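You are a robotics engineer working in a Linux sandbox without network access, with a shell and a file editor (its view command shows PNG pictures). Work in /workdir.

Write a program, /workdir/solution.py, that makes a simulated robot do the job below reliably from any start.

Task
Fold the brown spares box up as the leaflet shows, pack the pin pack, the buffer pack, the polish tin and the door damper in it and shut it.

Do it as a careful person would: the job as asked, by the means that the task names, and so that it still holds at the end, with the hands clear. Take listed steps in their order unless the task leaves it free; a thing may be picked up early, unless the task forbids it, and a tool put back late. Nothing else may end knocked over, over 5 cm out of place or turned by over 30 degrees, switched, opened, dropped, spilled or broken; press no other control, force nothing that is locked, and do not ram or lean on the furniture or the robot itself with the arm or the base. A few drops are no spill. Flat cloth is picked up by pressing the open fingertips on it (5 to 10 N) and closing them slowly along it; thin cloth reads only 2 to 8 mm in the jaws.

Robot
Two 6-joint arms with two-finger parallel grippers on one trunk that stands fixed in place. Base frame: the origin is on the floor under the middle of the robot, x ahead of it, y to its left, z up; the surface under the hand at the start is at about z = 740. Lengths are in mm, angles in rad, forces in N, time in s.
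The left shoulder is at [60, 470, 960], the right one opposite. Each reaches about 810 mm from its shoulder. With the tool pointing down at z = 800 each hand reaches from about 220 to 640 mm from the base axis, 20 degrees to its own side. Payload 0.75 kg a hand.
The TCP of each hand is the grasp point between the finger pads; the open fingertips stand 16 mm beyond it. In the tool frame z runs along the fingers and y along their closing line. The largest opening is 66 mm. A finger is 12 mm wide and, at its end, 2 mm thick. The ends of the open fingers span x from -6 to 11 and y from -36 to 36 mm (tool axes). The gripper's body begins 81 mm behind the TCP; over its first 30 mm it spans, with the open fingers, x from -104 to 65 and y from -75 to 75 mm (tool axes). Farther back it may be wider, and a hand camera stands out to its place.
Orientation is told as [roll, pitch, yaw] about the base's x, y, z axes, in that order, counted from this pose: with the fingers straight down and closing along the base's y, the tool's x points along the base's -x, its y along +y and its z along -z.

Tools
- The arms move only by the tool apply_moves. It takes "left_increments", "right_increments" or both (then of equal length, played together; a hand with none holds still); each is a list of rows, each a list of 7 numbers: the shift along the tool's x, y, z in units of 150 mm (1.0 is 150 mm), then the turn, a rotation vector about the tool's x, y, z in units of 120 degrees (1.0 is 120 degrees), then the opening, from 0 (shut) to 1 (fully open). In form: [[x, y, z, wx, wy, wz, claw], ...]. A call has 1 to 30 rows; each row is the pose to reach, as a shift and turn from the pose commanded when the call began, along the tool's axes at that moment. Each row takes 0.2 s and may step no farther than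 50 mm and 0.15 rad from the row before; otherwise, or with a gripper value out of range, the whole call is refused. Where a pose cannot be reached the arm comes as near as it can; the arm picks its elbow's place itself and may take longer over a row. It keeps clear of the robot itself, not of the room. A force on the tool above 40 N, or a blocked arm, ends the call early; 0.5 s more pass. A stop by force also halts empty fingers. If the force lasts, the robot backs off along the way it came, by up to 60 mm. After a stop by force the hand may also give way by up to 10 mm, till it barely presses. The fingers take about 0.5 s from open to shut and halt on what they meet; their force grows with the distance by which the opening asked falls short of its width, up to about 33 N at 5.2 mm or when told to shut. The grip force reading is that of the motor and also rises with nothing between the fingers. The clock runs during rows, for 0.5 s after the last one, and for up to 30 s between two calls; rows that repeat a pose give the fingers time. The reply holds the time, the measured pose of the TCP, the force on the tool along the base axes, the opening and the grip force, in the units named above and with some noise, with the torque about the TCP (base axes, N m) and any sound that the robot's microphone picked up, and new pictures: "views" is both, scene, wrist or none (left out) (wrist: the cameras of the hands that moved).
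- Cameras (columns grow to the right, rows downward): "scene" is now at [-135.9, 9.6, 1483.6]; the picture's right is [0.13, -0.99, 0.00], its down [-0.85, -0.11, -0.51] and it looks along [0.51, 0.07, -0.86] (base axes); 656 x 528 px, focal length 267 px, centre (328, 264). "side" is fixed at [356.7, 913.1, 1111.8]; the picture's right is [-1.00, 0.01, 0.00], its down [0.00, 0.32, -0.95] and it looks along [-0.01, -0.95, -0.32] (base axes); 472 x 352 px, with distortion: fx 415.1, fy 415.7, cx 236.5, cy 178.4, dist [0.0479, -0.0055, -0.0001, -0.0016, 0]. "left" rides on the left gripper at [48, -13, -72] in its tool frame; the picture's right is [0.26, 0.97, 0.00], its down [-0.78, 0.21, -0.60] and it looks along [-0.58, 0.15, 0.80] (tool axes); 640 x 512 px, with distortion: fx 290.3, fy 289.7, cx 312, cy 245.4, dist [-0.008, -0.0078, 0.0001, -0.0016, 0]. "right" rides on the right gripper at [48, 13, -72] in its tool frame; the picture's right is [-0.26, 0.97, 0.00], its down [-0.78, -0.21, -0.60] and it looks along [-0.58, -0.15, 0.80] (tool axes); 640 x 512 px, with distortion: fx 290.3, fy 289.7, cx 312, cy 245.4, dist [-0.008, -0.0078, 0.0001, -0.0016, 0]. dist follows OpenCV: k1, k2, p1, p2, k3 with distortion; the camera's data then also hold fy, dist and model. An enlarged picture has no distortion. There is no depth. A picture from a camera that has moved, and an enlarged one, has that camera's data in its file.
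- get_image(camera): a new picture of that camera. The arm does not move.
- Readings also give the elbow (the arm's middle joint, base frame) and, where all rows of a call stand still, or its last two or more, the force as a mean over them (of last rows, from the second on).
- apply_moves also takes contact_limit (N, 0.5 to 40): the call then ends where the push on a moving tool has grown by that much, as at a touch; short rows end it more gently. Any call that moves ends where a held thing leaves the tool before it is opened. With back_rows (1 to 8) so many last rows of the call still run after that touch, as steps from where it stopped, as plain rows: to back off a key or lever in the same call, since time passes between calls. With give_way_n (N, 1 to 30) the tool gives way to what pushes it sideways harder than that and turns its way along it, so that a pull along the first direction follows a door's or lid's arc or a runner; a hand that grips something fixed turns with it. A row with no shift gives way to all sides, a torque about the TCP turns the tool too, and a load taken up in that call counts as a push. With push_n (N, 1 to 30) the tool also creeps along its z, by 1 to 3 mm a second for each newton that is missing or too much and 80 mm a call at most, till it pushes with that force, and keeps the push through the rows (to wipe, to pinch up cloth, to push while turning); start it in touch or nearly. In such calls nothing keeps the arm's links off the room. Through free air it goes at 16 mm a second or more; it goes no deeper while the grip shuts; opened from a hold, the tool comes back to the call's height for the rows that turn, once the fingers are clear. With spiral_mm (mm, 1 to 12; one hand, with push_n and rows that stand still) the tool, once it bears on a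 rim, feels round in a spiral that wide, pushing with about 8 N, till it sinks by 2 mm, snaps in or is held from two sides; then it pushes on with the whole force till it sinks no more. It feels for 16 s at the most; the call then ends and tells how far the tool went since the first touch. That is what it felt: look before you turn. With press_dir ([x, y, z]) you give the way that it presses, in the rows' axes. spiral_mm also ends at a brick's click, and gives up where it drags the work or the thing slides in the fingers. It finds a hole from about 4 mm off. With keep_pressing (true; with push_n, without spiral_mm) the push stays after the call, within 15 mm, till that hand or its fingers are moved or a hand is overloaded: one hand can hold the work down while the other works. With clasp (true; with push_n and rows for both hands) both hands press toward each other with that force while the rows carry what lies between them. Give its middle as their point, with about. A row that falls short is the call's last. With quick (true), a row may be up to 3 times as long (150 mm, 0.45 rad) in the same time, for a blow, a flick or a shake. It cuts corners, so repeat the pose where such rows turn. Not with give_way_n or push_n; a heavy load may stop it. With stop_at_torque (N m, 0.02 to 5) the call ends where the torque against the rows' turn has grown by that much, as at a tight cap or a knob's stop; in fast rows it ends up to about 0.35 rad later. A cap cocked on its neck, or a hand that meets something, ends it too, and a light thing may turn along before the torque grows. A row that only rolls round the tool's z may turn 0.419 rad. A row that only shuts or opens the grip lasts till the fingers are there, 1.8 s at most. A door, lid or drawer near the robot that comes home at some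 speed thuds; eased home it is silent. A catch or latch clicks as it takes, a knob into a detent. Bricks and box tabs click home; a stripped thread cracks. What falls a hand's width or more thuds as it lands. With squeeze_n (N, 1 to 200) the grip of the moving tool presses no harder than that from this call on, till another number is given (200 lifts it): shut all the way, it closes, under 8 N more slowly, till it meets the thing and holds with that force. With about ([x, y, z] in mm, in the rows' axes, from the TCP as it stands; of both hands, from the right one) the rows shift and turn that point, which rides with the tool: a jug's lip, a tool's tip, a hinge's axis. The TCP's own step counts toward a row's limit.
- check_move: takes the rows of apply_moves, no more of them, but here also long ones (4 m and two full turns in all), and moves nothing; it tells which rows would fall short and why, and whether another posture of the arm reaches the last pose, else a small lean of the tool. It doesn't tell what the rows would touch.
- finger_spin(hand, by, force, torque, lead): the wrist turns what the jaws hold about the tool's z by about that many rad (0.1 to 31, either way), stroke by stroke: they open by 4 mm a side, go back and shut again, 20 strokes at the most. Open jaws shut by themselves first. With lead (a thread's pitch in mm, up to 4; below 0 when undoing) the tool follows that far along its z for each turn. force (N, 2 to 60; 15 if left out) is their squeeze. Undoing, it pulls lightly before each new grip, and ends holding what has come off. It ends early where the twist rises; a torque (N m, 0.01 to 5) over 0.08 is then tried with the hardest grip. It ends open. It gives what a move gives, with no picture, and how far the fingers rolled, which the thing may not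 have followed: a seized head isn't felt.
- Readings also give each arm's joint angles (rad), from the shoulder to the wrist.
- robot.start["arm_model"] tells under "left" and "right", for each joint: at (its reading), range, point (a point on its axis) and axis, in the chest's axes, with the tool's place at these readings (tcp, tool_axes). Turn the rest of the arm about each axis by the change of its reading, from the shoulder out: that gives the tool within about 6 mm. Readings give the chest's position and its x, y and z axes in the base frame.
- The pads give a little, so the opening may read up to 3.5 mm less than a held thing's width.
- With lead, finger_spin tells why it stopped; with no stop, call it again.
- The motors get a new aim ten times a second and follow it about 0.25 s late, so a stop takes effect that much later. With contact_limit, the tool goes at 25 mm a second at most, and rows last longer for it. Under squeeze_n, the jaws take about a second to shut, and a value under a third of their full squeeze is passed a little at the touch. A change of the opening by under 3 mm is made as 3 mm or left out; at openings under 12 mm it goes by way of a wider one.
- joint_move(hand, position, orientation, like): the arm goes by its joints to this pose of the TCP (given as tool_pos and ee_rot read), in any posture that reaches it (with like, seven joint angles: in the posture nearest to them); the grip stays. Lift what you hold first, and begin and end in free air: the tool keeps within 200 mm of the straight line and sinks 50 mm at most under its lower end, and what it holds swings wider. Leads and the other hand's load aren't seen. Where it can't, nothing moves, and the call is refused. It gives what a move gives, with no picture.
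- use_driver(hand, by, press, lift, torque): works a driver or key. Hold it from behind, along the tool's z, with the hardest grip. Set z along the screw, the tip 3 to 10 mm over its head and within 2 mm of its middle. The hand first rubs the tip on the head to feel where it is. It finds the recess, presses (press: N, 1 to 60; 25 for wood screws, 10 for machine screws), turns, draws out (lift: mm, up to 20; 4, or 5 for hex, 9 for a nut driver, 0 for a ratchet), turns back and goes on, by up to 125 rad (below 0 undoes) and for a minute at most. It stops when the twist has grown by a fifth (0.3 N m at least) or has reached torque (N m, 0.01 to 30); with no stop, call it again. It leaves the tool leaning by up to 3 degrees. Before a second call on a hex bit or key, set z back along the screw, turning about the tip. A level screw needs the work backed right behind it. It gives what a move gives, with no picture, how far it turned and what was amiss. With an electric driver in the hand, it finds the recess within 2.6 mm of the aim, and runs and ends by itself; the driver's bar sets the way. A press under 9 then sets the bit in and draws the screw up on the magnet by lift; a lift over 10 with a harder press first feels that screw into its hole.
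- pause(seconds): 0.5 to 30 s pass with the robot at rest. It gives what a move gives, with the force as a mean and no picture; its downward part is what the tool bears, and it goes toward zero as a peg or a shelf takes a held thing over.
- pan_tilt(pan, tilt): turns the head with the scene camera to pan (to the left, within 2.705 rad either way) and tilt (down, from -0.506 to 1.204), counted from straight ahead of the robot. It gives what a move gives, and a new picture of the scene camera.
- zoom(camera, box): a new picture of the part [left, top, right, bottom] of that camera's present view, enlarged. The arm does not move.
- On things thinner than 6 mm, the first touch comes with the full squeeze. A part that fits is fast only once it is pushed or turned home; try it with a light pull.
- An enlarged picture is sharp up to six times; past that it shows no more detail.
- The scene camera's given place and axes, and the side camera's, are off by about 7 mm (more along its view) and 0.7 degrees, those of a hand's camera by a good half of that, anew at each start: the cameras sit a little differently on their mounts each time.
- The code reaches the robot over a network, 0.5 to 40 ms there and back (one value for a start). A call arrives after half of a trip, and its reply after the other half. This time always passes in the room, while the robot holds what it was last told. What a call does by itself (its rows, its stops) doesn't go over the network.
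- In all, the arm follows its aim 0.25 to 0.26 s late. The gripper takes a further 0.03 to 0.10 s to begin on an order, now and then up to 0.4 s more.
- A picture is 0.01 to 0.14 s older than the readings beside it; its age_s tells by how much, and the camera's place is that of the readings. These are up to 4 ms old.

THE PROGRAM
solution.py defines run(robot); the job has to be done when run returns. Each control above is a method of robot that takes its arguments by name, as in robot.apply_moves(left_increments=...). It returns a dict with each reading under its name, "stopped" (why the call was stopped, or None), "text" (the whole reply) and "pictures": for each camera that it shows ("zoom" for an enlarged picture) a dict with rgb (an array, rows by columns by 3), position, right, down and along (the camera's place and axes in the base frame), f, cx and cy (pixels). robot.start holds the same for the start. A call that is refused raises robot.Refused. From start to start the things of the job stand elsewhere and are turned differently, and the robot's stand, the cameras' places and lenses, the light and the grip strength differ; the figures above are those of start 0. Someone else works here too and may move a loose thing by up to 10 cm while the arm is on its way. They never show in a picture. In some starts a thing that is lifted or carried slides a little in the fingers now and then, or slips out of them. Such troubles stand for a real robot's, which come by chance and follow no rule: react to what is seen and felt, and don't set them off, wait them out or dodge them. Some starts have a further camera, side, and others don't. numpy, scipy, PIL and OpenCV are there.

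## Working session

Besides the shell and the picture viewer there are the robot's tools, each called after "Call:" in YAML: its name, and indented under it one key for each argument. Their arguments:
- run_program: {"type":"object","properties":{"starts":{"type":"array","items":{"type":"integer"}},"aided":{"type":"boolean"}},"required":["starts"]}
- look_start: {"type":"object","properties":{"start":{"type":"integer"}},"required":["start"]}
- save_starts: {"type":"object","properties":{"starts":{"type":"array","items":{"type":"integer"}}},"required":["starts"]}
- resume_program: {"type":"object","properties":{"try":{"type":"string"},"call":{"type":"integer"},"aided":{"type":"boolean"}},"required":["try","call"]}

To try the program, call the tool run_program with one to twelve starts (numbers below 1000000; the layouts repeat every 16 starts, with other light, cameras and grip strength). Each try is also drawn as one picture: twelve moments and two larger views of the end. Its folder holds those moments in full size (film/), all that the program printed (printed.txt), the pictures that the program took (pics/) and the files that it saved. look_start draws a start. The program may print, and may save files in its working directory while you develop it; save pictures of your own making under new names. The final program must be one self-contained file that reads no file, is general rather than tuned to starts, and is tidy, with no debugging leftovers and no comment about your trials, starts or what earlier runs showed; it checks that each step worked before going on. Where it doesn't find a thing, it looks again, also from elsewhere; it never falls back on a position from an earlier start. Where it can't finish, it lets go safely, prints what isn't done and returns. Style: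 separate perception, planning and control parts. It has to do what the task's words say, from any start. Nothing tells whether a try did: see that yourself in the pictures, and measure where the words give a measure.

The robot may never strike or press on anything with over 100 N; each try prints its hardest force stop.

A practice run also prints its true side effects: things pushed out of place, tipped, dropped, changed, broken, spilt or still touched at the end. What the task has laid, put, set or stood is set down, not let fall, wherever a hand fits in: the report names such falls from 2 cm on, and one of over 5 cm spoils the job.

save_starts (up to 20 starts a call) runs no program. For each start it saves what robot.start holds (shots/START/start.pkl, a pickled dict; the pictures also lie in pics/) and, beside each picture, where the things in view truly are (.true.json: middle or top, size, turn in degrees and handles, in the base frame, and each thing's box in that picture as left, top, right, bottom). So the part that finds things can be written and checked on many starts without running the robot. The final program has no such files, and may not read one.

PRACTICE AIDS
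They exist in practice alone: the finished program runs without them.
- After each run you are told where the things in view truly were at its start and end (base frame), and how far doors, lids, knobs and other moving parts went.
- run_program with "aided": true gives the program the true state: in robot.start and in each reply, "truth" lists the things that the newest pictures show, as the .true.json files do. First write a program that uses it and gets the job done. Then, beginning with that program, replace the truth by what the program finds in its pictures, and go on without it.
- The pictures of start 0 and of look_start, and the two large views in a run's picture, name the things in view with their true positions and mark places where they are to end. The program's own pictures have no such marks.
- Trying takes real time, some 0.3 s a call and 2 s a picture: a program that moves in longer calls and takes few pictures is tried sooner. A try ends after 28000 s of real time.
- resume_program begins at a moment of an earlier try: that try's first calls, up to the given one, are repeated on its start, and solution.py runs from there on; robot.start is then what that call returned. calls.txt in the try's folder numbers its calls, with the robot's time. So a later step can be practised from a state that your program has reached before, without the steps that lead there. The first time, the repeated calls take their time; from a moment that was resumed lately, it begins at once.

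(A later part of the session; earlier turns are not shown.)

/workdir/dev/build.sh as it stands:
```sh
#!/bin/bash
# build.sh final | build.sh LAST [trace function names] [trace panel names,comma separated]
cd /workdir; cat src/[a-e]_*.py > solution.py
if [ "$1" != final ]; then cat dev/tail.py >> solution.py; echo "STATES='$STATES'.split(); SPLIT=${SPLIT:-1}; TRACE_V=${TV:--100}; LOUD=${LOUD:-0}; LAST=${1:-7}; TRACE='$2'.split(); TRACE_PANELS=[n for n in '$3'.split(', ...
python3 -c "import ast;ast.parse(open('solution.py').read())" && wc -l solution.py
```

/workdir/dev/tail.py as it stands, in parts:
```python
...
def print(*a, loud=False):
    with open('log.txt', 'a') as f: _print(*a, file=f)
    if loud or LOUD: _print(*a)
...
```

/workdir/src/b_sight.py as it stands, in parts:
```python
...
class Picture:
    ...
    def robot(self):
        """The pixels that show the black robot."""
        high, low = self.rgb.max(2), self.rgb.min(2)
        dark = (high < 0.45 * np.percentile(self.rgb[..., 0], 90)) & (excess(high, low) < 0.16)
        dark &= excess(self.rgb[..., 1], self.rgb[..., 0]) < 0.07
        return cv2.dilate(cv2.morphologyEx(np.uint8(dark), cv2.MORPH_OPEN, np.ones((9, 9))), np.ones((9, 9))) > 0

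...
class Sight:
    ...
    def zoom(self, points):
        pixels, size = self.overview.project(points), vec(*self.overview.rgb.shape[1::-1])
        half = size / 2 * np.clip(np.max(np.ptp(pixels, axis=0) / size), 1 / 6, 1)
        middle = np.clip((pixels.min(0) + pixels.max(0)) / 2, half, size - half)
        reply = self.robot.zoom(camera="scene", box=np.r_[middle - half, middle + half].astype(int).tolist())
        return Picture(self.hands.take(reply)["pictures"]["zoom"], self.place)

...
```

```bash
cd /workdir && ls state | grep -E '^(202|210|209)_' | tr '\n' ' '; sed -n 1,215p src/b_sight.py
```

```text
202_101.3.pkl 202_102.3.pkl 202_250.5.pkl 202_341.0.pkl 202_342.0.pkl 202_378.1.pkl 202_413.3.pkl 202_449.5.pkl 202_486.5.pkl 202_554.0.pkl 202_615.0.pkl 202_674.3.pkl 210_121.4.pkl 210_122.4.pkl 210_262.3.pkl 210_354.9.pkl 210_355.9.pkl 210_393.9.pkl 210_431.6.pkl 210_467.1.pkl 210_506.1.pkl 210_576.7.pkl 210_642.7.pkl 210_688.2.pkl 210_750.9.pkl 

# ---------------------------------------------------------------- perception

class Picture:
    """A picture with its camera; the camera's place can be given in place of the one it came with."""

    def __init__(self, data, place=None):
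        self.rgb = cv2.GaussianBlur(data["rgb"].astype(np.float32), (0, 0), 0.7)
        self.p, self.R = place or (vec(*data["position"]),
                                   squared_up(np.array([data["right"], data["down"], data["along"]]).T))
        self.f = vec(data["f"], data.get("fy", data["f"]))
        self.centre = vec(data["cx"], data["cy"])
        self.dist = data.get("dist", (0, 0, 0, 0))

    @cached_property
    def robot(self):
        """The pixels that show the black robot."""
        high, low = self.rgb.max(2), self.rgb.min(2)
        dark = (high < 0.45 * np.percentile(self.rgb[..., 0], 90)) & (excess(high, low) < 0.16)
        dark &= excess(self.rgb[..., 1], self.rgb[..., 0]) < 0.07
        return cv2.dilate(cv2.morphologyEx(np.uint8(dark), cv2.MORPH_OPEN, np.ones((9, 9))), np.ones((9, 9))) > 0

    @cached_property
    def colours(self):
        return np.where(self.robot[..., None], np.nan, self.rgb)

    @cached_property
    def brown(self):
        """How much each pixel has of the card's colour."""
        return excess(self.colours[..., 0], self.colours[..., 2])

    @cached_property
    def slope(self):
        """The relative change of brightness to the right and downward."""
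        return np.dstack(np.gradient(np.log(self.colours[..., 0] + 30))[::-1])

    def project(self, points):
        c = (np.asarray(points) - self.p) @ self.R
        x, y = (c[..., i] / np.maximum(c[..., 2], 1) for i in (0, 1))
        k1, k2, p1, p2 = self.dist[:4]
        r2 = np.minimum(x * x + y * y, 3)
        k = 1 + k1 * r2 + k2 * r2 * r2
        return np.stack([x * k + 2 * p1 * x * y + p2 * (r2 + 2 * x * x),
                         y * k + p1 * (r2 + 2 * y * y) + 2 * p2 * x * y], -1) * self.f + self.centre

    def cast(self, points, height):
        """Where the points appear to lie on the level plane at that height."""
        rays = points - self.p
        return self.p + rays * (height - self.p[2]) / rays[..., 2:]

    @staticmethod
    def sample(layer, pixels):
        pixels = np.float32(np.clip(pixels - 0.5, -9, 9999))
        return cv2.remap(layer, pixels[..., 0], pixels[..., 1], cv2.INTER_LINEAR,
                         borderMode=cv2.BORDER_CONSTANT, borderValue=[np.nan] * 3)

    def normals(self, points, directions):
        """The pixels of points on an edge, and the edge's normal in the picture."""
        pixels = self.project(points)
        along = self.project(points + directions * 0.1) - pixels
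        return pixels, along[:, ::-1] * (1, -1) / (np.linalg.norm(along, axis=1, keepdims=True) + 1e-9)


def excess(one, other):
    return (one - other) / (one + other + 30)


class Grid:
    """Square cells on a level plane, as seen from above."""

    def __init__(self, centre, half_x, half_y, size):
        self.size = size
        xs, ys = (np.arange(-(half // size), half // size + 1) * size for half in (half_x, half_y))
        self.points = centre + np.stack(np.broadcast_arrays(xs[:, None], ys[None, :], 0), -1)
        self.x, self.y, self.z = self.points[..., 0], self.points[..., 1], centre[2]

    def view(self, picture, layer):
        return picture.sample(layer, picture.project(self.points))

    def index(self, points):
        steps = np.round((np.asarray(points) - self.points[0, 0]) / self.size).astype(int)
        return tuple(np.clip(steps[..., i], 0, self.x.shape[i] - 1) for i in (0, 1))

    def cover(self, shapes):
        cells = np.zeros(self.x.shape, np.uint8)
        for shape in shapes:
            corners = (shape - self.points[0, 0])[:, 1::-1] / self.size
            cv2.fillConvexPoly(cells, cv2.convexHull(np.int32(np.round(corners * 16))), 1, shift=4)
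        return cells > 0

    def distance(self, cells):
        """From each cell to the nearest of these."""
        return ndimage.distance_transform_edt(~cells) * self.size if cells.any() else np.full(cells.shape, np.inf)

    def match(self, evidence, patterns):
        """The score, point and key of the pattern that fits best."""
        results = []
        for key, pattern in patterns.items():
            padded = np.pad(np.float32(evidence), len(pattern) // 2)
            _, score, _, (j, i) = cv2.minMaxLoc(cv2.matchTemplate(padded, np.float32(pattern), cv2.TM_CCORR))
            results.append((score, self.points[i, j], key))
        return max(results, key=lambda result: result[0])


PLAN = Grid(vec(430, -80, TABLE), 430, 700, 4)
ON_TABLE = (20, 20, 1e-3, 1e-3, 1e-3, 6)
IN_SPACE = (30, 30, 30, 6, 6, 6)


def outline(picture, box):
    """The edge points that stand against the background, and their outward steps of one pixel."""
    points, directions = box.edges()
    rays = points - picture.p
    steps = np.cross(directions, rays)
    steps *= (rays @ picture.R[:, 2] / picture.f[0] / (np.linalg.norm(steps, axis=1) + 1e-9))[:, None]
    free = [np.isinf(box.first_hit(picture.p, points + steps * k)) for k in (0.2, -0.2)]
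    index = np.flatnonzero((free[0] != free[1]) & (rays @ picture.R[:, 2] > 30))
    return index, directions[index], (steps * np.where(free[0], 1, -1)[:, None])[index]


def find_outline(picture, box, reach):
    """Seeks the card's outline across the expected one: which points, their normals, and where along them."""
    index, directions, steps = outline(picture, box)
    points = box.edges()[0][index]
    pixels, normals = picture.normals(points, directions)
    normals *= np.sign(np.sum(normals * (picture.project(points + steps) - pixels), 1))[:, None]
    offsets = np.arange(-reach - 2, reach + 2.01, 0.5)
    profiles = picture.sample(picture.brown, pixels[:, None] + normals[:, None] * offsets[:, None])
    falls, offsets = np.nan_to_num(profiles[:, :-4] - profiles[:, 4:]), offsets[2:-2]
    best = np.argmax(falls[:, 1:-1] * (1 - 0.3 * np.abs(offsets[1:-1]) / reach), 1) + 1
    before, peak, after = (falls[np.arange(len(best)), best + k] for k in (-1, 0, 1))
    offset = offsets[best] + 0.25 * np.clip((before - after) / np.minimum(before - 2 * peak + after, -1e-6), -2, 2)
    seen = np.isfinite(picture.sample(picture.brown, pixels[:, None]))[:, 0]
    for k in (3, max(reach, 5)):
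        seen &= np.isinf(box.first_hit(picture.p, points + steps * k))
    found = seen & (peak > 0.05) & (before > 0) & (after > 0)
    return index[found], normals[found], (np.sum(pixels * normals, 1) + offset)[found], seen.sum()


def align(picture, box, freedom, reaches, hinges=()):
    """Moves and bends the model onto the card's outline; also tells how many points fit, and what share."""
    sigma = vec(*freedom, *[10] * len(hinges))
    for reach in reaches:
        index, normals, goals, seen = find_outline(picture, box, reach)

        def across(change):
            return np.sum(picture.project(box.nudged(change, hinges).edges()[0][index]) * normals, 1)

        now = across(np.zeros(len(sigma)))
        J = np.array([across(probe * 0.01) - now for probe in np.eye(len(sigma))]).T * 100
        change = np.zeros(len(sigma))
        for power in (1, 2, 2, 2):
            weights = (1 + ((goals - now - J @ change) * 4 / reach) ** 2) ** -power
            change = np.linalg.solve(J.T @ (J * weights[:, None]) + np.diag(reach ** 2 / sigma ** 2),
                                     J.T @ (weights * (goals - now)))
        fitting = np.sum(np.abs(goals - now - J @ change) < 2)
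        box = box.nudged(change, hinges)
    return box, fitting, fitting / max(seen, 1)


def edge_score(picture, box, names, unexplained):
    """How well the visible edges of these panels meet those edges in the picture that are yet to be explained."""
    points, directions = box.edges(names)
    pixels, normals = picture.normals(points, directions)
    slopes = np.abs(np.sum(picture.sample(picture.slope, pixels[:, None])[:, 0] * normals, 1))
    scores = (np.minimum(slopes, 0.09) - 0.025) * picture.sample(unexplained, pixels[:, None])[:, 0]
    return np.nansum(scores[box.first_hit(picture.p, points) > 0.997])


def read_hinges(picture, box, greatest):
    """The model with a hinge, or a hinge and the next one, at the angles that the picture shows."""
    moving, unexplained = carried_by(next(iter(greatest))), np.ones(picture.brown.shape, np.float32)
    for x, y in picture.project(box.edges([name for name in PANELS if name not in moving])[0]):
        cv2.circle(unexplained, (int(x), int(y)), 4, 0, -1)
    ranges = [np.arange(LEAST[name], most + 1, 1.5 * (len(greatest) - i))
              for i, (name, most) in enumerate(greatest.items())]
    models = (box.folded(dict(zip(greatest, angles))) for angles in product(*ranges))
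    return max(models, key=lambda model: edge_score(picture, model, moving, unexplained))


def search_box(picture, box, yaws):
    """The place at which the model's shape best covers what is brown."""
    around = Grid(vec(*box.p[:2], TABLE), 400, 400, PLAN.size)
    patterns = {}
    for yaw in yaws:
        model = box.placed(*box.p[:2], yaw)
        cover = around.cover([picture.cast(model.corners(name), TABLE) for name in PANELS])
        patterns[yaw] = 2.0 * cover - (around.distance(cover) < 25)
    _, p, yaw = PLAN.match(np.nan_to_num(np.clip((PLAN.view(picture, picture.brown) - 0.15) * 12, -1, 1)), patterns)
    return box.placed(*p[:2], yaw)


def camera_place(picture, box, reaches):
    """Where the camera must be for the flat blank to lie as given, or None."""
    seen, fitting, share = align(picture, box, IN_SPACE, reaches)
    if fitting < 70 or share < 0.7:
        return None
    back = box.R @ seen.R.T
    return box.p + back @ (picture.p - seen.p), back @ picture.R


def calibrate(views, blank):
    """The errors of both arms and the blank's true pose, from views of it by the hands' cameras."""
    def unpack(x):
        return {"left": x[3:15], "right": x[15:]}, blank.placed(*(vec(*blank.p[:2], blank.yaw) + x[:3]))

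    def misfit(x):
        (errors, box), terms = unpack(x), [x / spread]
        for (arm, q, picture), p, R in measured:
            (p1, R1), p2, R2 = arm.camera(picture, q, errors[arm.name]), box.p + box.R @ p, box.R @ R
            terms += [(p1 - p2 + (R1 - R2) @ (100 * Z)) / 0.8, to_vector(R1 @ R2.T) / 0.003]
        return np.concatenate(terms)

    spread = vec(12, 12, 1, *([0.04] * 6 + [4] * 3 + [0.007] * 3) * 2)
```

```bash
cd /workdir && sed -n 335,432p src/b_sight.py; sed -n 95,290p src/c_control.py
```

```text
def fit_flat(pictures, room, kind, near, others):
    """The pose of a thing near a point, if the pictures agree that it lies flat; or None."""
    matches = [best_match(picture, room, kind, near, (60, 60), others) for picture in pictures]
    good = [thing for thing, score in matches if score > 0.9]
    if len(good) >= 3 and np.ptp([thing.p for thing in good], axis=0).max() < 6:
        return Tumbled(kind, good[0].p + Z * kind.height / 2, turn(Z, good[0].yaw))


def fit_tumbled(pictures, room, box, kind, near, others):
    """The pose of a thing that lies anyhow near a point, from what it covers in several pictures; or None."""
    grid, views = Grid(near, 120, 120, 2), []
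    for picture in pictures:
        evidence = thing_evidence(picture, room, grid, kind.colour, others)
        walls = grid.cover([picture.cast(box.corners(name), grid.z) for name in PANELS if box.angles[name] > 60])
        views.append((picture, np.where(walls, np.maximum(evidence, -0.3), evidence)))
    coloured = kind._replace(height=kind.band or kind.height)

    def posed(x):
        return Tumbled(coloured, near + x[:3], to_matrix(x[3:]))

    def misfit(x):
        body = posed(x).body()
        return -sum(evidence[grid.cover([picture.cast(body, grid.z)])].sum() for picture, evidence in views)

    fit = differential_evolution(misfit, [(-50, 50)] * 2 + [(-20, 35)] + [(-1.6, 1.6)] * 3,
                                 popsize=12, maxiter=120, tol=0.003, seed=0, polish=False)
    return posed(fit.x)._replace(kind=kind) if -fit.fun * grid.size ** 2 > 900 else None


class Sight:
    """Takes pictures with the head's camera and those of the hands, and follows the box in them."""

    TABLE_CORNERS = [vec(x, y, TABLE) for x in (150, 700) for y in (-560, 480)]

    def __init__(self, hands):
        self.hands, self.robot = hands, hands.robot
        self.overview = self.place = None

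    def turn_head(self, pan, tilt):
        self.overview = Picture(self.hands.take(self.robot.pan_tilt(pan=pan, tilt=tilt))["pictures"]["scene"])
        self.place = None

    def register(self, blank):
        """Takes the head's camera to be where it must be for the flat blank to lie as given."""
        self.place = camera_place(self.close_up(blank, margin=45), blank, (25, 16, 10, 6, 4, 3, 3))
        if not self.place:
            raise Trouble("the head's camera does not make out the blank")
        self.overview.p, self.overview.R = self.place

    def zoom(self, points):
        pixels, size = self.overview.project(points), vec(*self.overview.rgb.shape[1::-1])
        half = size / 2 * np.clip(np.max(np.ptp(pixels, axis=0) / size), 1 / 6, 1)
        middle = np.clip((pixels.min(0) + pixels.max(0)) / 2, half, size - half)
        reply = self.robot.zoom(camera="scene", box=np.r_[middle - half, middle + half].astype(int).tolist())
        return Picture(self.hands.take(reply)["pictures"]["zoom"], self.place)

    def table(self):
        return self.zoom(self.TABLE_CORNERS)

    def close_up(self, box, names=PANELS, margin=25):
        corners = np.vstack([box.corners(name) for name in names])
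        return self.zoom(np.vstack([corners + margin * (X + Y), corners - margin * (X + Y)]))

    def from_hand(self, arm):
        picture = Picture(self.hands.take(self.robot.get_image(camera=arm.name))["pictures"][arm.name])
        picture.p, picture.R = arm.camera(picture, arm.q, arm.errors)
        return picture

    def search(self, box):
        picture = self.table()
        box = search_box(picture, box, range(0, 360, 4))
        return align(picture, box, ON_TABLE, (12, 8, 5, 4, 3))[0]

    def follow(self, box, *changed):
        """The box as it is now; changed gives sets of hinges that may have moved, with their greatest angles."""
        changed = [hinges for hinges in changed if all(map(box.moves, hinges))]
        for _ in range(3):
            picture = self.close_up(box.folded({name: 0 for hinges in changed for name in hinges}))
            seen = align(picture, box, ON_TABLE, (24, 16, 10, 6, 4, 3))[0]
            for hinges in changed:
                seen = read_hinges(picture, seen, hinges)
            bent = [name for name in PANELS
                    if abs(seen.angles[name]) > 4 and any(name in group for group in (SAGGING, *changed))]
            seen, fitting, share = align(picture, seen, ON_TABLE, (8, 5, 4, 3), bent)
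            if fitting > 60 and share > 0.55:
                return seen
            box = self.search(box)
        raise Trouble("the box is not to be seen")

    def confirm(self, box, hinges=(), within=8):
        """Makes sure that the box has not been moved while the hands were on their way; tells its exact place."""
        seen, fitting, share = align(self.close_up(box), box, ON_TABLE, (12, 8, 5, 3), hinges)
        if share < 0.4 or (fitting > 40 and norm(seen.p - box.p) + 2 * abs(wrap(seen.yaw - box.yaw)) > within):
            raise Trouble("the box has moved")
        return seen if fitting > 40 else box
    def rebase(self):
        self.aim = Aim(*self.pose(), self.claw, ZERO)

    def to_wrist(self, p, R):
        return p - R @ (TIP + 200 * Z) - self.shoulder

    def reaches(self, p, R, reach=REACH):
        """Whether a pose lies within that reach of the wrist, and the shoulder has play left to bear down."""
        wrist = self.to_wrist(p, R)
        stretch = norm(wrist)
        return 240 < stretch < reach and np.degrees(np.arcsin(wrist[2] / stretch) + np.arccos(stretch / 606)) > 13.5

    def within_reach(self, p, R, reach=596):
        """The point itself, or else the nearest at its height that the arm reaches."""
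        wrist = self.to_wrist(p, R)
        return p - level(wrist) * max(0, norm(wrist[:2]) - np.sqrt(max(reach ** 2 - wrist[2] ** 2, 0)))

    def joints(self, p, R, seed):
        q, miss = self.chain.solve(p, R, seed + self.offset)
        if miss > 1 or q[2] < 0:
            raise Trouble(f"a pose is out of the {self.name} arm's reach")
        return q - self.offset

    def posture(self, p, R):
        """The joint angles for a pose, with the elbow up and the forearm not turned over."""
        options = []
        for roll in (0, 2, -2):
            q, miss = self.chain.solve(p, R, vec(0.7, 0.33, 1.72, 0, 0.89, roll))
            q[5] = (q[5] + np.pi) % (2 * np.pi) - np.pi
            options.append((miss + abs(q[3]) + 10 * (q[2] < 0), q - self.offset))
        return min(options, key=lambda option: option[0])[1]

    def strain(self, q, F):
        """How far the commands must lie beyond the joints to push with the force F."""
        return self.chain.jacobian(q + self.offset)[2][:3].T @ F / 1000 / STIFFNESS

    def plan(self, aims, step, swing):
        """Joint commands and openings that lead through the aims in spite of friction."""
        last, rows = self.aim, []
        q = self.joints(last.p, last.R, self.q)
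        reached = q if last.F.any() else self.q
        base = self.sent - self.strain(q, last.F)
        for aim in aims:
            aim = Aim(*[old if new is None else new for old, new in zip(last, aim)])
            w = to_vector(last.R.T @ aim.R)
            n = int(np.ceil(max(norm(aim.p - last.p) / step, norm(w) / swing, norm(aim.F - last.F) / 5, 0.01)))
            for f in np.arange(1, n + 1) / n:
                q = self.joints(last.p + f * (aim.p - last.p), last.R @ to_matrix(f * w), q)
                change = q - reached
                moves = np.abs(change) > vec(1, 1, 1.5, 3, 3, 4) / 1000
                low, high = self.chain.slack(q)
                new = np.where(moves, q + np.where(change > 0, high, low), base)
                strain = self.strain(q, last.F + f * (aim.F - last.F))
                if moves[1] and abs(new[1] - base[1] - change[1]) > 0.015:
                    # The shoulder turns back: its slack is taken up in a row of its own.
                    base[1] = new[1] - change[1]
                    rows.append((base + strain, rows[-1][1] if rows else last.w))
                base, reached = new, np.where(moves, q, reached)
                rows.append((base + strain, last.w + f * (aim.w - last.w)))
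            last = aim
        self.aim = last
        return rows

    def route(self, p, R, w=None, floor=lambda p: 0):
        """Aims along a line that keeps above the floor, with the wrist turning the way its joints allow."""
        first, last = self.joints(self.aim.p, self.aim.R, self.q), self.posture(p, R)
        n = int(max(np.abs(last - first).max() / 0.13, norm(p - self.aim.p) / 38)) + 1
        aims = []
        for f in np.arange(1, n) / n:
            at, Q = self.aim.p + f * (p - self.aim.p), self.chain.pose(first + f * (last - first) + self.offset)[1]
            at[2] = max(at[2], floor(at))
            aims.append(Aim(self.within_reach(at, Q), Q))
        return aims + [Aim(p, R, w)]


class Hands:
    """Moves both arms, keeping count of the poses that they were told."""

    def __init__(self, robot):
        self.robot = robot
        self.left, self.right = self.both = [Arm(robot.start, name) for name in ("left", "right")]
        self.adrift = True
        self.clicks = 0

    def take(self, reply):
        for arm in self.both:
            if arm.name + "_joint angles" in reply:
                arm.read(reply)
        self.clicks += sum(line.count("click") for line in reply["text"].splitlines() if "heard" in line)
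        return reply

    def wait(self, seconds):
        self.take(self.robot.pause(seconds=seconds))

    def resync(self):
        """After a stop, tells each arm its aim outright, so that the count of what it was told is true again."""
        for arm in self.both if self.adrift else ():
            q = arm.posture(arm.aim.p, arm.aim.R)
            p, R = arm.chain.pose(q)
            self.take(self.robot.joint_move(hand=arm.name, position=(p - R @ TIP).tolist(),
                                            orientation=Rotation.from_matrix(R @ DOWN).as_euler("xyz").tolist(),
                                            like=np.insert(q, 2, 0).tolist()))
            arm.sent = q
        self.adrift = False

    @staticmethod
    def divided(arm, script):
        """The commands within the joints' limits, in steps that the robot accepts."""
        rows, q0, w0 = [], arm.sent, arm.claw
        for q, w in script:
            q = np.clip(q, arm.chain.limits[0] + 0.03, arm.chain.limits[1] - 0.03)
            (p0, R0), (p1, R1) = arm.chain.pose(q0), arm.chain.pose(q)
            n = int(np.ceil(max(norm(p1 - p0) / 43, norm(to_vector(R0.T @ R1)) / 0.14, 0.01)))
            rows += [(q0 + (q - q0) * i / n, w0 + (w - w0) * i / n) for i in range(1, n + 1)]
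            q0, w0 = q, w
        return rows

    @staticmethod
    def increments(arm, rows):
        p0, R0 = arm.chain.pose(arm.sent)
        poses = [(*arm.chain.pose(q), w) for q, w in rows]
        return [np.r_[R0.T @ (p - R @ TIP - p0 + R0 @ TIP) / 150, to_vector(R0.T @ R) / np.radians(120),
                      np.clip(w / OPEN, 0, 1)].tolist() for p, R, w in poses]

    def play(self, scripts, rest=0, **options):
        """Sends joint commands as rows, followed by so many rows at rest."""
        scripts = {arm: self.divided(arm, script) for arm, script in scripts.items()}
        count = max(map(len, scripts.values())) + rest
        for first in range(0, count, 30):
            parts = {arm: [rows[min(i, len(rows) - 1)] for i in range(first, min(first + 30, count))]
                     for arm, rows in scripts.items()}
            call = {arm.name + "_increments": self.increments(arm, rows) for arm, rows in parts.items()}
            reply = self.take(self.robot.apply_moves(**call, **options))
            for arm, rows in parts.items():
                arm.sent, arm.claw = rows[-1]
            astray = [arm for arm in self.both if reply["stopped"] or f"{arm.name} hand out of reach" in reply["text"]]
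            if astray:
                self.adrift = True
                for arm in astray:
                    arm.sent = arm.q
                    arm.rebase()
                reason = reply["stopped"] or "a hand fell short of its aim"
                raise (Slip if "left the tool" in reason else Trouble)(reason)

    def move(self, paths, step=20, swing=0.1, **options):
        self.play({arm: arm.plan(aims, step, swing) for arm, aims in paths.items()}, **options)

    def settle(self, *arms, within=1.0):
        """Takes out what error friction has left."""
        for _ in range(4):
            scripts = {}
            for arm in arms:
                if norm(arm.pose()[0] - arm.aim.p) > within:
                    error = arm.joints(arm.aim.p, arm.aim.R, arm.q) - arm.q
                    low, high = arm.chain.slack(arm.q)
                    lead = np.where(error > 0, np.maximum(high, arm.sent - arm.q), np.minimum(low, arm.sent - arm.q))
                    moves = np.abs(error) > vec(1, 1, 1.5, 3, 3, 6) / 1000
                    scripts[arm] = [(np.where(moves, arm.q + lead + error, arm.sent), arm.claw)]
            if scripts:
                self.play(scripts)

    def grip(self, arm, squeeze, aim=Aim(w=0)):
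        """Shuts the fingers; tells their opening once they have come to rest."""
        self.move({arm: [aim]}, rest=3, squeeze_n=squeeze)
        for _ in range(6):
            before = arm.width
            self.wait(0.5)
            if before - arm.width < 0.6:
                break
        return arm.width

    def bear(self, arm, force, tries=4):
        """Makes a fingertip that rests on something press straight down with this force."""
        for _ in range(tries):
            error = arm.force - force * Z
            if abs(error[2]) < 3 and norm(error[:2]) < 6:
                break
            error *= (0.6, 0.6, 0.9)
            self.play({arm: [(arm.sent + arm.strain(arm.q, error * min(1, 12 / norm(error))), arm.claw)]}, rest=2)
        arm.aim = arm.aim._replace(p=arm.pose()[0], F=-force * Z)

    def relax(self, *arms):
        pushing = [arm for arm in arms if arm.aim.F.any()]
        if pushing:
            self.move({arm: [Aim(F=ZERO)] for arm in pushing})
        for arm in arms:
            arm.rebase()

    def rise(self, *arms, height=TABLE + 115):
        self.relax(*arms)
        paths = {arm: [Aim(arm.within_reach(vec(*arm.aim.p[:2], height), arm.aim.R))]
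                 for arm in arms if arm.aim.p[2] < height - 10}
        if paths:
            self.move(paths)
```

```bash
cd /workdir && LOUD=1 SPLIT=1 TV=0 HOOK='JOB.pack_one = lambda name: (JOB.tow(station_goal(JOB.box, JOB.room, STATIONS["left packs"])), JOB.park(JOB.hands.both), 1/0)' dev/build.sh 5 "tow park rise grip" "front wall,wall top,inner wall" && grep -n "STATIONS = " -A14 src/d_plan.py; sed -n 1,95p src/c_control.py
```

```text
2223 solution.py
15:STATIONS = {"far side": Station(-65, 350, 320, 378, 58, 187, 0),
16-            "near side": Station(-65, 402, 393, 470, 162, 0, 0),
17-            "near ears": Station(-65, 398, 385, 470, 58, 0, 0),
18-            "far ears": Station(-65, 388, 330, 412, 58, 190, 0),
19-            "walls": Station(-65, 390, 330, 425, 58, 0, 0),
20-            "left packs": Station(40, 365, 335, 385, 58, 0, 0),
21-            "right packs": Station(-65, 390, 335, 430, 58, 0, 0),
22-            "flap": Station(125, 385, 368, 400, 58, 0, 0),
23-            "far wing": Station(125, 385, 335, 400, 58, 174, 225),
24-            "near wing": Station(125, 385, 368, 460, 150, 0, 0),
25-            "lid": Station(45, 385, 340, 400, 58, 0, 0)}
26-
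27-
28-def workable(arm, room, p, R, reach=REACH):
29-    """Whether the arm reaches a pose, with its hand clear of the robot's plate and of what stands on the table."""


# ---------------------------------------------------------------- control

OPEN = 66.0
TIP = vec(2, 0, 16)
DOWN = np.diag([-1.0, 1.0, -1.0])
JOINTS = [0, 1, 3, 4, 5, 6]
STIFFNESS = vec(160, 185, 310, 70, 150, 15)
REACH = 582.0

# The point between the fingertips, the tool's axes, the opening and the push; None leaves one as it is.
Aim = namedtuple("Aim", "p R w F", defaults=(None,) * 4)


class Chain:
    """Kinematics of one arm, up to the point between the fingertips."""

    def __init__(self, model, chest):
        self.home = np.array(model["at"])[JOINTS]
        self.limits = np.array(model["range"])[JOINTS].T
        self.points = np.array(model["point"])[JOINTS] + chest
        self.axes = np.array([unit(axis) for axis in np.array(model["axis"])[JOINTS]])
        self.tool = squared_up(np.array(model["tool_axes"]).T)
        self.tip = np.array(model["tcp"]) + chest + self.tool @ TIP

    def links(self, q):
        R, t = np.eye(3), ZERO
        points, axes = [], []
        for point, axis, angle in zip(self.points, self.axes, q - self.home):
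            points.append(R @ point + t)
            axes.append(R @ axis)
            Q = spin(axis, angle)
            R, t = R @ Q, t + R @ (point - Q @ point)
        return R @ self.tip + t, R @ self.tool, np.array(points), np.array(axes)

    def pose(self, q):
        return self.links(q)[:2]

    def jacobian(self, q):
        p, R, points, axes = self.links(q)
        return p, R, np.vstack([np.cross(axes, p - points).T, axes.T])

    def solve(self, p, R, seed):
        q, weight = np.array(seed, float), vec(1, 1, 1, 200, 200, 200)
        for _ in range(60):
            at, Q, J = self.jacobian(q)
            error = np.r_[p - at, to_vector(R @ Q.T)] * weight
            if np.abs(error).max() < 0.02:
                break
            J = J * weight[:, None]
            step = np.linalg.solve(J.T @ J + 4 * np.eye(6), J.T @ error)
            q += step * min(1, 0.4 / np.abs(step).max())
        return q, np.abs(error).max()

    def slack(self, q):
        """By how much the command must lead each joint to move it down and up its scale."""
        p, R, P, axes = self.links(q)
        masses = [((P[1] + P[2]) / 2, 0.8), ((P[2] + P[3]) / 2, 0.4), ((P[3] + P[4]) / 2, 0.25),
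                  (P[5], 0.1), (p + R @ vec(-17, 0, -126), 0.6)]
        load = [sum(axes[j] @ cross(c - P[j], -Z) * m * 0.00981 for c, m in masses[j - 1:]) for j in (1, 2)]
        return vec(-3, -9 - 5.7 * load[0], -3 - 3.3 * load[1], -2, -6, -5) / 1000, vec(3, -3, 0, 4, 5, 4) / 1000


class Arm:
    """One arm: its readings, the errors of its joints and camera, and what it was last told."""

    def __init__(self, start, name):
        self.name, self.side = name, 1 if name == "left" else -1
        chest = vec(*start["chest position"])
        self.shoulder = chest + vec(60, 470 * self.side, 0)
        self.chain = Chain(start["arm_model"][name], chest)
        self.errors = np.zeros(12)
        self.read(start)
        self.sent, self.claw = self.q, min(OPEN, self.width)
        self.rebase()

    @property
    def offset(self):
        return self.errors[:6]

    def read(self, reply):
        self.q = np.array(reply[self.name + "_joint angles"])[JOINTS]
        self.force = np.array(reply[self.name + "_wrist_force"])
        self.width = reply[self.name + "_width"]

    def pose(self):
        return self.chain.pose(self.q + self.offset)

    def camera(self, picture, q, errors):
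        """The true place of the hand's camera, given the one that the readings tell."""
        (p0, R0), (p1, R1) = self.chain.pose(q), self.chain.pose(q + errors[:6])
        return p1 + R1 @ (R0.T @ (picture.p - p0) + errors[6:9]), R1 @ R0.T @ picture.R @ to_matrix(errors[9:])

    def rebase(self):
```

Call:
resume_program:
  try: "081_start202"
  call: 390
  aided: true

```text
start 202: the program ran to its end; ended at 696 s after 22 calls; force stops 0; side effects: none; picture: runs/082_start202/film.png
truly, at the start (base frame, mm): brown spares box middle [448.0, -102.0, 741.0], turned 157.0 degrees; pin pack middle [287.0, 77.0, 750.0], turned 81.0 degrees; brown spares box inside top [447.0, -103.0, 743.0], turned 157.0 degrees; buffer pack middle [431.0, 196.0, 749.0], turned 69.0 degrees; polish tin middle [577.0, 321.0, 749.0], turned 71.0 degrees; door damper middle [509.0, 244.0, 748.0], turned -96.0 degrees; brown spares box right side middle [335.0, -55.0, 741.0], turned to 0.0 degrees (shut 90.0, open 0.0); brown spares box right back ear middle [294.0, -154.0, 741.0], turned to 0.0 degrees (shut 90.0, open 0.0); brown spares box right front ear middle [377.0, 44.0, 741.0], turned to -0.0 degrees (shut 90.0, open 0.0); brown spares box back wall middle [407.0, -201.0, 741.0], turned to -0.0 degrees (shut 90.0, open 0.0); brown spares box right lid wing middle [263.0, -255.0, 741.0], turned to 0.0 degrees (shut 90.0, open 0.0); brown spares box front wall middle [489.0, -3.0, 741.0], turned to -0.0 degrees (shut 90.0, open 0.0); brown spares box wall top middle [500.0, 24.0, 741.0], turned to -0.0 degrees (shut 90.0, open 0.0); brown spares box inner wall middle [511.0, 50.0, 741.0], turned to -0.0 degrees (shut 90.0, open 0.0); brown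 spares box lid middle [368.0, -295.0, 741.0], turned to 0.0 degrees (shut 90.0, open 0.0); brown spares box left side middle [561.0, -149.0, 741.0], turned to 0.0 degrees (shut 90.0, open 0.0)
truly, at the end (base frame, mm): brown spares box middle [364.0, 42.0, 741.0], turned 180.0 degrees; pin pack middle [296.0, 217.0, 750.0], turned 133.0 degrees; brown spares box inside top [364.0, 40.0, 743.0], turned 180.0 degrees; buffer pack middle [431.0, 196.0, 749.0], turned 69.0 degrees; polish tin middle [577.0, 321.0, 749.0], turned 71.0 degrees; door damper middle [509.0, 244.0, 748.0], turned -96.0 degrees; brown spares box lid flap middle [363.0, -212.0, 885.0], turned to 1.4 degrees (shut 90.0, open 0.0); brown spares box lid middle [364.0, -140.0, 819.0], turned to 11.2 degrees (shut 90.0, open 0.0); brown spares box right lid wing middle [252.0, -142.0, 822.0], turned to 0.1 degrees (shut 90.0, open 0.0); brown spares box left lid wing middle [475.0, -143.0, 822.0], turned to 0.1 degrees (shut 90.0, open 0.0); brown spares box wall top middle [364.0, 120.0, 793.0], turned to 83.7 degrees (shut 90.0, open 0.0); brown spares box front wall middle [364.0, 124.0, 767.0], turned to 89.5 degrees (shut 90.0, open 0.0); brown spares box right front ear middle [297.0, 120.0, 767.0], turned to 89.6 degrees (shut 90.0, open 0.0); brown spares box inner wall middle [364.0, 117.0, 768.0], turned to 95.5 degrees (shut 90.0, open 0.0); brown spares box left front ear middle [432.0, 120.0, 767.0], turned to 89.6 degrees (shut 90.0, open 0.0)
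truly, parts that move: brown spares box right side turns from 90 (shut) to 0 (open) degrees: 0 at the start, 0 to 153.5 on the way, 90 at the end; brown spares box right back ear turns from 90 (shut) to 0 (open) degrees: 0 at the start, -54.2 to 157.5 on the way, 91.6 at the end; brown spares box right front ear turns from 90 (shut) to 0 (open) degrees: -0 at the start, -54.3 to 149.1 on the way, 89.6 at the end; brown spares box back wall turns from 90 (shut) to 0 (open) degrees: -0 at the start, -0.9 to 84 on the way, 31.1 at the end; brown spares box right lid wing turns from 90 (shut) to 0 (open) degrees: 0 at the start, 0 to 0.1 on the way, 0.1 at the end; brown spares box front wall turns from 90 (shut) to 0 (open) degrees: -0 at the start, -0 to 90.5 on the way, 89.5 at the end; brown spares box wall top turns from 90 (shut) to 0 (open) degrees: -0 at the start, -0.1 to 98.3 on the way, 83.7 at the end; brown spares box inner wall turns from 90 (shut) to 0 (open) degrees: -0 at the start, -1.5 to 109.1 on the way, 95.5 at the end
STEP 5 pack the things call 390 t 674
   #391 tow (420,-66,179)->(365,40)
  #397 tow:1541 FW 90 top 84 IW 95 | l(1 -77 31) F(0 0 1) w30 | 421 -67 179
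  #402 grip:957 FW 90 top 84 IW 96 | l(0 -78 33) F(-2 1 0) w8 | 421 -66 179
  #405 tow:1545 FW 90 top 84 IW 96 | l(57 -181 33) F(-2 4 0) w8 | 364 40 180
  #408 park:1382 FW 90 top 84 IW 96 | l(58 -184 33) F(0 0 0) w23 | 364 42 180
  #410 rise:987 FW 90 top 84 IW 96 | l(57 -184 114) F(0 0 -1) w23 | 364 42 180
Traceback (most recent call last):
  File "solution.py", line 2211, in run
    try: step()
         ~~~~^^
  File "solution.py", line 1909, in pack
    self.pack_one(min(waiting, key=self.turn_of))
    ~~~~~~~~~~~~~^^^^^^^^^^^^^^^^^^^^^^^^^^^^^^^^
  File "<string>", line 1, in <lambda>
ZeroDivisionError: division by zero

FAILED 5 division by zero
```

```bash
cd /workdir && LOUD=1 SPLIT=0 TV=0 HOOK='JOB.pack_one = lambda name: (JOB.tow(station_goal(JOB.box, JOB.room, STATIONS["left packs"])), JOB.park(JOB.hands.both), JOB.sight.zoom([JOB.box.p]), print(SPY.truth["brown spares box"]), 1/0)' dev/build.sh 5 "park rise travel" "front wall,wall top,inner wall"
```

```text
2223 solution.py
```

Call:
resume_program:
  try: "081_start202"
  call: 390
  aided: true

```text
start 202: the program ran to its end; ended at 692 s after 18 calls; force stops 0; side effects: none; picture: runs/083_start202/film.png
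truly, at the start (base frame, mm): brown spares box middle [448.0, -102.0, 741.0], turned 157.0 degrees; pin pack middle [287.0, 77.0, 750.0], turned 81.0 degrees; brown spares box inside top [447.0, -103.0, 743.0], turned 157.0 degrees; buffer pack middle [431.0, 196.0, 749.0], turned 69.0 degrees; polish tin middle [577.0, 321.0, 749.0], turned 71.0 degrees; door damper middle [509.0, 244.0, 748.0], turned -96.0 degrees; brown spares box right side middle [335.0, -55.0, 741.0], turned to 0.0 degrees (shut 90.0, open 0.0); brown spares box right back ear middle [294.0, -154.0, 741.0], turned to 0.0 degrees (shut 90.0, open 0.0); brown spares box right front ear middle [377.0, 44.0, 741.0], turned to -0.0 degrees (shut 90.0, open 0.0); brown spares box back wall middle [407.0, -201.0, 741.0], turned to -0.0 degrees (shut 90.0, open 0.0); brown spares box right lid wing middle [263.0, -255.0, 741.0], turned to 0.0 degrees (shut 90.0, open 0.0); brown spares box front wall middle [489.0, -3.0, 741.0], turned to -0.0 degrees (shut 90.0, open 0.0); brown spares box wall top middle [500.0, 24.0, 741.0], turned to -0.0 degrees (shut 90.0, open 0.0); brown spares box inner wall middle [511.0, 50.0, 741.0], turned to -0.0 degrees (shut 90.0, open 0.0); brown spares box lid middle [368.0, -295.0, 741.0], turned to 0.0 degrees (shut 90.0, open 0.0); brown spares box left side middle [561.0, -149.0, 741.0], turned to 0.0 degrees (shut 90.0, open 0.0)
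truly, at the end (base frame, mm): brown spares box middle [364.0, 42.0, 741.0], turned 180.0 degrees; pin pack middle [296.0, 217.0, 750.0], turned 133.0 degrees; brown spares box inside top [364.0, 40.0, 743.0], turned 180.0 degrees; buffer pack middle [431.0, 196.0, 749.0], turned 69.0 degrees; polish tin middle [577.0, 321.0, 749.0], turned 71.0 degrees; door damper middle [509.0, 244.0, 748.0], turned -96.0 degrees; brown spares box lid flap middle [364.0, -212.0, 885.0], turned to 1.4 degrees (shut 90.0, open 0.0); brown spares box lid middle [364.0, -140.0, 819.0], turned to 11.2 degrees (shut 90.0, open 0.0); brown spares box right lid wing middle [252.0, -142.0, 822.0], turned to 0.1 degrees (shut 90.0, open 0.0); brown spares box left lid wing middle [476.0, -143.0, 822.0], turned to 0.1 degrees (shut 90.0, open 0.0); brown spares box wall top middle [365.0, 120.0, 793.0], turned to 83.8 degrees (shut 90.0, open 0.0); brown spares box front wall middle [365.0, 124.0, 767.0], turned to 89.5 degrees (shut 90.0, open 0.0); brown spares box inner wall middle [365.0, 116.0, 768.0], turned to 95.3 degrees (shut 90.0, open 0.0)
truly, parts that move: brown spares box right side turns from 90 (shut) to 0 (open) degrees: 0 at the start, 0 to 90 on the way, 90 at the end; brown spares box right back ear turns from 90 (shut) to 0 (open) degrees: 0 at the start, 0 to 91.6 on the way, 91.6 at the end; brown spares box right front ear turns from 90 (shut) to 0 (open) degrees: -0 at the start, -0 to 89.6 on the way, 89.6 at the end; brown spares box back wall turns from 90 (shut) to 0 (open) degrees: -0 at the start, -0 to 32 on the way, 31.1 at the end; brown spares box right lid wing turns from 90 (shut) to 0 (open) degrees: 0 at the start, 0 to 0.1 on the way, 0.1 at the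 end; brown spares box front wall turns from 90 (shut) to 0 (open) degrees: -0 at the start, -0 to 89.6 on the way, 89.5 at the end; brown spares box wall top turns from 90 (shut) to 0 (open) degrees: -0 at the start, -0 to 84.2 on the way, 83.8 at the end; brown spares box inner wall turns from 90 (shut) to 0 (open) degrees: -0 at the start, -0 to 96.3 on the way, 95.3 at the end
STEP 5 pack the things call 390 t 674
   #391 tow (420,-66,179)->(365,40)
  #393 travel:1363 FW 90 top 84 IW 95 | l(0 -78 87) F(5 -7 0) w30 | 421 -67 179
  #401 park:1382 FW 90 top 84 IW 95 | l(58 -184 32) F(-1 2 -1) w23 | 364 42 180
  #403 rise:987 FW 90 top 84 IW 95 | l(59 -184 114) F(0 0 -2) w23 | 364 42 180
  #405 travel:1363 FW 90 top 84 IW 95 | l(100 -533 257) F(-1 0 -2) w23 r(83 404 260) F(3 0 0) w66 | 364 42 180
{'name': 'brown spares box', 'centre': [364.0, 42.0, 741.0], 'size': [193.0, 163.0, 3.0], 'yaw': 180.0, 'tilt': 0, 'foot_top_z': [740.0, 743.0]}
Traceback (most recent call last):
  File "solution.py", line 2211, in run
    try: step()
         ~~~~^^
  File "solution.py", line 1909, in pack
    self.pack_one(min(waiting, key=self.turn_of))
    ~~~~~~~~~~~~~^^^^^^^^^^^^^^^^^^^^^^^^^^^^^^^^
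  File "<string>", line 1, in <lambda>
ZeroDivisionError: division by zero

FAILED 5 division by zero
  #408 travel:1363 FW 90 top 84 IW 95 | l(100 -535 257) F(-1 0 -3) w23 r(82 404 260) F(1 0 -1) w66 | 364 42 180
```

```bash
cd /workdir && cat > solution.py <<'EOF'
def run(robot):
    print(robot.start["text"][:900])
    robot.zoom(camera="scene", box=[220, 170, 440, 340])
    robot.get_image(camera="left")
EOF
```

```text
(no output)
```

Call:
resume_program:
  try: "081_start202"
  call: 404
  aided: false

```text
start 202: the program ran to its end; ended at 689 s after 2 calls; force stops 0; side effects: spares box front is still touched; spares box inner is still touched; picture: runs/084_start202/film.png
truly, at the start (base frame, mm): brown spares box middle [448.0, -102.0, 741.0], turned 157.0 degrees; pin pack middle [287.0, 77.0, 750.0], turned 81.0 degrees; brown spares box inside top [447.0, -103.0, 743.0], turned 157.0 degrees; buffer pack middle [431.0, 196.0, 749.0], turned 69.0 degrees; polish tin middle [577.0, 321.0, 749.0], turned 71.0 degrees; door damper middle [509.0, 244.0, 748.0], turned -96.0 degrees; brown spares box right side middle [335.0, -55.0, 741.0], turned to 0.0 degrees (shut 90.0, open 0.0); brown spares box right back ear middle [294.0, -154.0, 741.0], turned to 0.0 degrees (shut 90.0, open 0.0); brown spares box right front ear middle [377.0, 44.0, 741.0], turned to -0.0 degrees (shut 90.0, open 0.0); brown spares box back wall middle [407.0, -201.0, 741.0], turned to -0.0 degrees (shut 90.0, open 0.0); brown spares box right lid wing middle [263.0, -255.0, 741.0], turned to 0.0 degrees (shut 90.0, open 0.0); brown spares box front wall middle [489.0, -3.0, 741.0], turned to -0.0 degrees (shut 90.0, open 0.0); brown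 spares box wall top middle [500.0, 24.0, 741.0], turned to -0.0 degrees (shut 90.0, open 0.0); brown spares box inner wall middle [511.0, 50.0, 741.0], turned to -0.0 degrees (shut 90.0, open 0.0); brown spares box lid middle [368.0, -295.0, 741.0], turned to 0.0 degrees (shut 90.0, open 0.0); brown spares box left side middle [561.0, -149.0, 741.0], turned to 0.0 degrees (shut 90.0, open 0.0)
truly, at the end (base frame, mm): brown spares box middle [364.0, 41.0, 742.0], turned -180.0 degrees; pin pack middle [296.0, 217.0, 750.0], turned 133.0 degrees; brown spares box inside top [364.0, 39.0, 743.0], turned -180.0 degrees; buffer pack middle [431.0, 196.0, 749.0], turned 69.0 degrees; polish tin middle [577.0, 321.0, 749.0], turned 71.0 degrees; door damper middle [509.0, 244.0, 748.0], turned -96.0 degrees; brown spares box wall top middle [364.0, 119.0, 793.0], turned to 84.2 degrees (shut 90.0, open 0.0); brown spares box inner wall middle [364.0, 116.0, 768.0], turned to 96.3 degrees (shut 90.0, open 0.0); brown spares box front wall middle [364.0, 122.0, 767.0], turned to 89.6 degrees (shut 90.0, open 0.0); brown spares box left side middle [461.0, 41.0, 767.0], turned to 90.0 degrees (shut 90.0, open 0.0); brown spares box right side middle [268.0, 40.0, 767.0], turned to 90.0 degrees (shut 90.0, open 0.0); brown spares box left back ear middle [433.0, -36.0, 767.0], turned to 93.3 degrees (shut 90.0, open 0.0); brown spares box right back ear middle [297.0, -37.0, 767.0], turned to 91.6 degrees (shut 90.0, open 0.0); brown spares box back wall middle [365.0, -63.0, 755.0], turned to 31.2 degrees (shut 90.0, open 0.0); brown spares box lid middle [365.0, -141.0, 820.0], turned to 11.3 degrees (shut 90.0, open 0.0); brown spares box left lid wing middle [477.0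, -143.0, 822.0], turned to 0.1 degrees (shut 90.0, open 0.0)
truly, parts that move: brown spares box right side turns from 90 (shut) to 0 (open) degrees: 0 at the start, 0 to 90 on the way, 90 at the end; brown spares box right back ear turns from 90 (shut) to 0 (open) degrees: 0 at the start, 0 to 91.6 on the way, 91.6 at the end; brown spares box right front ear turns from 90 (shut) to 0 (open) degrees: -0 at the start, -0 to -0 on the way, -0 at the end; brown spares box back wall turns from 90 (shut) to 0 (open) degrees: -0 at the start, -0 to 32 on the way, 31.2 at the end; brown spares box right lid wing turns from 90 (shut) to 0 (open) degrees: 0 at the start, 0 to 0.1 on the way, 0.1 at the end; brown spares box front wall turns from 90 (shut) to 0 (open) degrees: -0 at the start, -0 to 89.6 on the way, 89.6 at the end; brown spares box wall top turns from 90 (shut) to 0 (open) degrees: -0 at the start, -0 to 84.2 on the way, 84.2 at the end; brown spares box inner wall turns from 90 (shut) to 0 (open) degrees: -0 at the start, -0 to 96.4 on the way, 96.3 at the end
time: 689.2
left_tool_pos: [365.5, 122.2, 794.2]
left_ee_rot: [-0.011, -0.049, 0.002]
left_wrist_force: [-0.5, -0.3, 15.4]
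left_moment: [-0.15, -0.38, 0.07]
left_width: 8.5
left_grip_force: 32.9
left_joint angles: [0.862, 0.592, 0.0, 1.632, -0.038, 0.88, 0.887]
left_elbow: [200.9, 305.0, 1176.0]
right_tool_pos: [329.6, -463.2, 1017.0]
right_ee_rot: [0.061, -0.009, -0.019]
right_wrist_force: [0.9, -0.6, -0.4]
right_moment: [0.01, -0.05, -0.01]
right_width: 65.5
right_grip_force: 0.1
right_joint angles: [-0.019, -0.29, 0.0, 2.021, 0.061, 1.401, -0.012]
right_elbow: [32.2, -469.0, 1264.9]
left joints allow a turn about the tool's z of: [3.84, -2.094]
chest position: [-0.2, -0.0, 960.0]
chest axes: [[1.0, 0.0, 0.0002], [0.0, 1.0, 0.0001], [-0.0002, -0.0001, 1.0]]
head pan, tilt: [0.002, 0.949]
```

```bash
cd /workdir && cat > solution.py <<'EOF'
def run(robot):
    def show(r):
        t = robot.zoom(camera="scene", box=[220, 170, 440, 340])["truth"]
        print(r["left_tool_pos"], r["left_ee_rot"], r["left_wrist_force"], r["left_width"], [(x["centre"], x["tilt"]) for x in t if x["name"] == "brown spares box"])
    w = 22.5 / 66
    show(robot.apply_moves(left_increments=[[0, 0, 0, 0, 0, 0, w]] * 3))
    robot.get_image(camera="left")
    for k in range(4):
        show(robot.apply_moves(left_increments=[[0, 0, -20 / 150, 0, 0, 0, w]]))
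    robot.get_image(camera="left")
EOF
```

```text
(no output)
```

Call:
resume_program:
  try: "081_start202"
  call: 404
  aided: true

```text
start 202: the program ran to its end; ended at 693 s after 12 calls; force stops 0; side effects: none; picture: runs/085_start202/film.png
truly, at the start (base frame, mm): brown spares box middle [448.0, -102.0, 741.0], turned 157.0 degrees; pin pack middle [287.0, 77.0, 750.0], turned 81.0 degrees; brown spares box inside top [447.0, -103.0, 743.0], turned 157.0 degrees; buffer pack middle [431.0, 196.0, 749.0], turned 69.0 degrees; polish tin middle [577.0, 321.0, 749.0], turned 71.0 degrees; door damper middle [509.0, 244.0, 748.0], turned -96.0 degrees; brown spares box right side middle [335.0, -55.0, 741.0], turned to 0.0 degrees (shut 90.0, open 0.0); brown spares box right back ear middle [294.0, -154.0, 741.0], turned to 0.0 degrees (shut 90.0, open 0.0); brown spares box right front ear middle [377.0, 44.0, 741.0], turned to -0.0 degrees (shut 90.0, open 0.0); brown spares box back wall middle [407.0, -201.0, 741.0], turned to -0.0 degrees (shut 90.0, open 0.0); brown spares box right lid wing middle [263.0, -255.0, 741.0], turned to 0.0 degrees (shut 90.0, open 0.0); brown spares box front wall middle [489.0, -3.0, 741.0], turned to -0.0 degrees (shut 90.0, open 0.0); brown spares box wall top middle [500.0, 24.0, 741.0], turned to -0.0 degrees (shut 90.0, open 0.0); brown spares box inner wall middle [511.0, 50.0, 741.0], turned to -0.0 degrees (shut 90.0, open 0.0); brown spares box lid middle [368.0, -295.0, 741.0], turned to 0.0 degrees (shut 90.0, open 0.0); brown spares box left side middle [561.0, -149.0, 741.0], turned to 0.0 degrees (shut 90.0, open 0.0)
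truly, at the end (base frame, mm): brown spares box middle [360.0, 55.0, 741.0], turned -179.0 degrees; pin pack middle [296.0, 217.0, 750.0], turned 133.0 degrees; brown spares box inside top [360.0, 54.0, 743.0], turned -179.0 degrees; buffer pack middle [431.0, 196.0, 749.0], turned 69.0 degrees; polish tin middle [577.0, 321.0, 749.0], turned 71.0 degrees; door damper middle [509.0, 244.0, 748.0], turned -96.0 degrees; brown spares box wall top middle [358.0, 134.0, 793.0], turned to 84.0 degrees (shut 90.0, open 0.0); brown spares box inner wall middle [359.0, 130.0, 768.0], turned to 95.2 degrees (shut 90.0, open 0.0); brown spares box front wall middle [358.0, 137.0, 767.0], turned to 89.5 degrees (shut 90.0, open 0.0); brown spares box right side middle [264.0, 53.0, 767.0], turned to 90.0 degrees (shut 90.0, open 0.0); brown spares box left side middle [457.0, 58.0, 767.0], turned to 90.0 degrees (shut 90.0, open 0.0); brown spares box right back ear middle [294.0, -24.0, 767.0], turned to 91.6 degrees (shut 90.0, open 0.0); brown spares box left back ear middle [430.0, -20.0, 767.0], turned to 93.3 degrees (shut 90.0, open 0.0); brown spares box back wall middle [363.0, -49.0, 754.0], turned to 30.3 degrees (shut 90.0, open 0.0); brown spares box lid middle [365.0, -128.0, 818.0], turned to 11.1 degrees (shut 90.0, open 0.0); brown spares box right lid wing middle [253.0, -133.0, 820.0], turned to 0.1 degrees (shut 90.0, open 0.0)
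truly, parts that move: brown spares box right side turns from 90 (shut) to 0 (open) degrees: 0 at the start, 0 to 90 on the way, 90 at the end; brown spares box right back ear turns from 90 (shut) to 0 (open) degrees: 0 at the start, 0 to 91.6 on the way, 91.6 at the end; brown spares box right front ear turns from 90 (shut) to 0 (open) degrees: -0 at the start, -0 to -0 on the way, -0 at the end; brown spares box back wall turns from 90 (shut) to 0 (open) degrees: -0 at the start, -0 to 31.2 on the way, 30.3 at the end; brown spares box right lid wing turns from 90 (shut) to 0 (open) degrees: 0 at the start, 0 to 0.1 on the way, 0.1 at the end; brown spares box front wall turns from 90 (shut) to 0 (open) degrees: -0 at the start, -0 to 89.6 on the way, 89.5 at the end; brown spares box wall top turns from 90 (shut) to 0 (open) degrees: -0 at the start, -0 to 84.2 on the way, 84 at the end; brown spares box inner wall turns from 90 (shut) to 0 (open) degrees: -0 at the start, -0 to 96.3 on the way, 95.2 at the end
[358.3, 130.3, 776.0] [0.028, -0.012, -0.002] [-0.2, -1.7, 1.2] 22.6 [([364.0, 44.0, 742.0], 0)]
[353.2, 136.2, 777.0] [0.057, 0.012, 0.0] [1.6, -2.3, -3.8] 22.6 [([361.0, 51.0, 742.0], 0)]
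[352.7, 137.0, 795.2] [0.061, 0.014, 0.002] [0.7, 0.1, -2.5] 22.6 [([360.0, 55.0, 750.0], 6)]
[352.8, 137.0, 815.0] [0.063, 0.015, 0.002] [-0.2, -0.1, -3.2] 22.6 [([360.0, 55.0, 741.0], 0)]
[354.1, 135.3, 835.8] [0.063, 0.015, 0.003] [1.5, -0.2, -2.6] 22.6 [([360.0, 55.0, 741.0], 0)]
```

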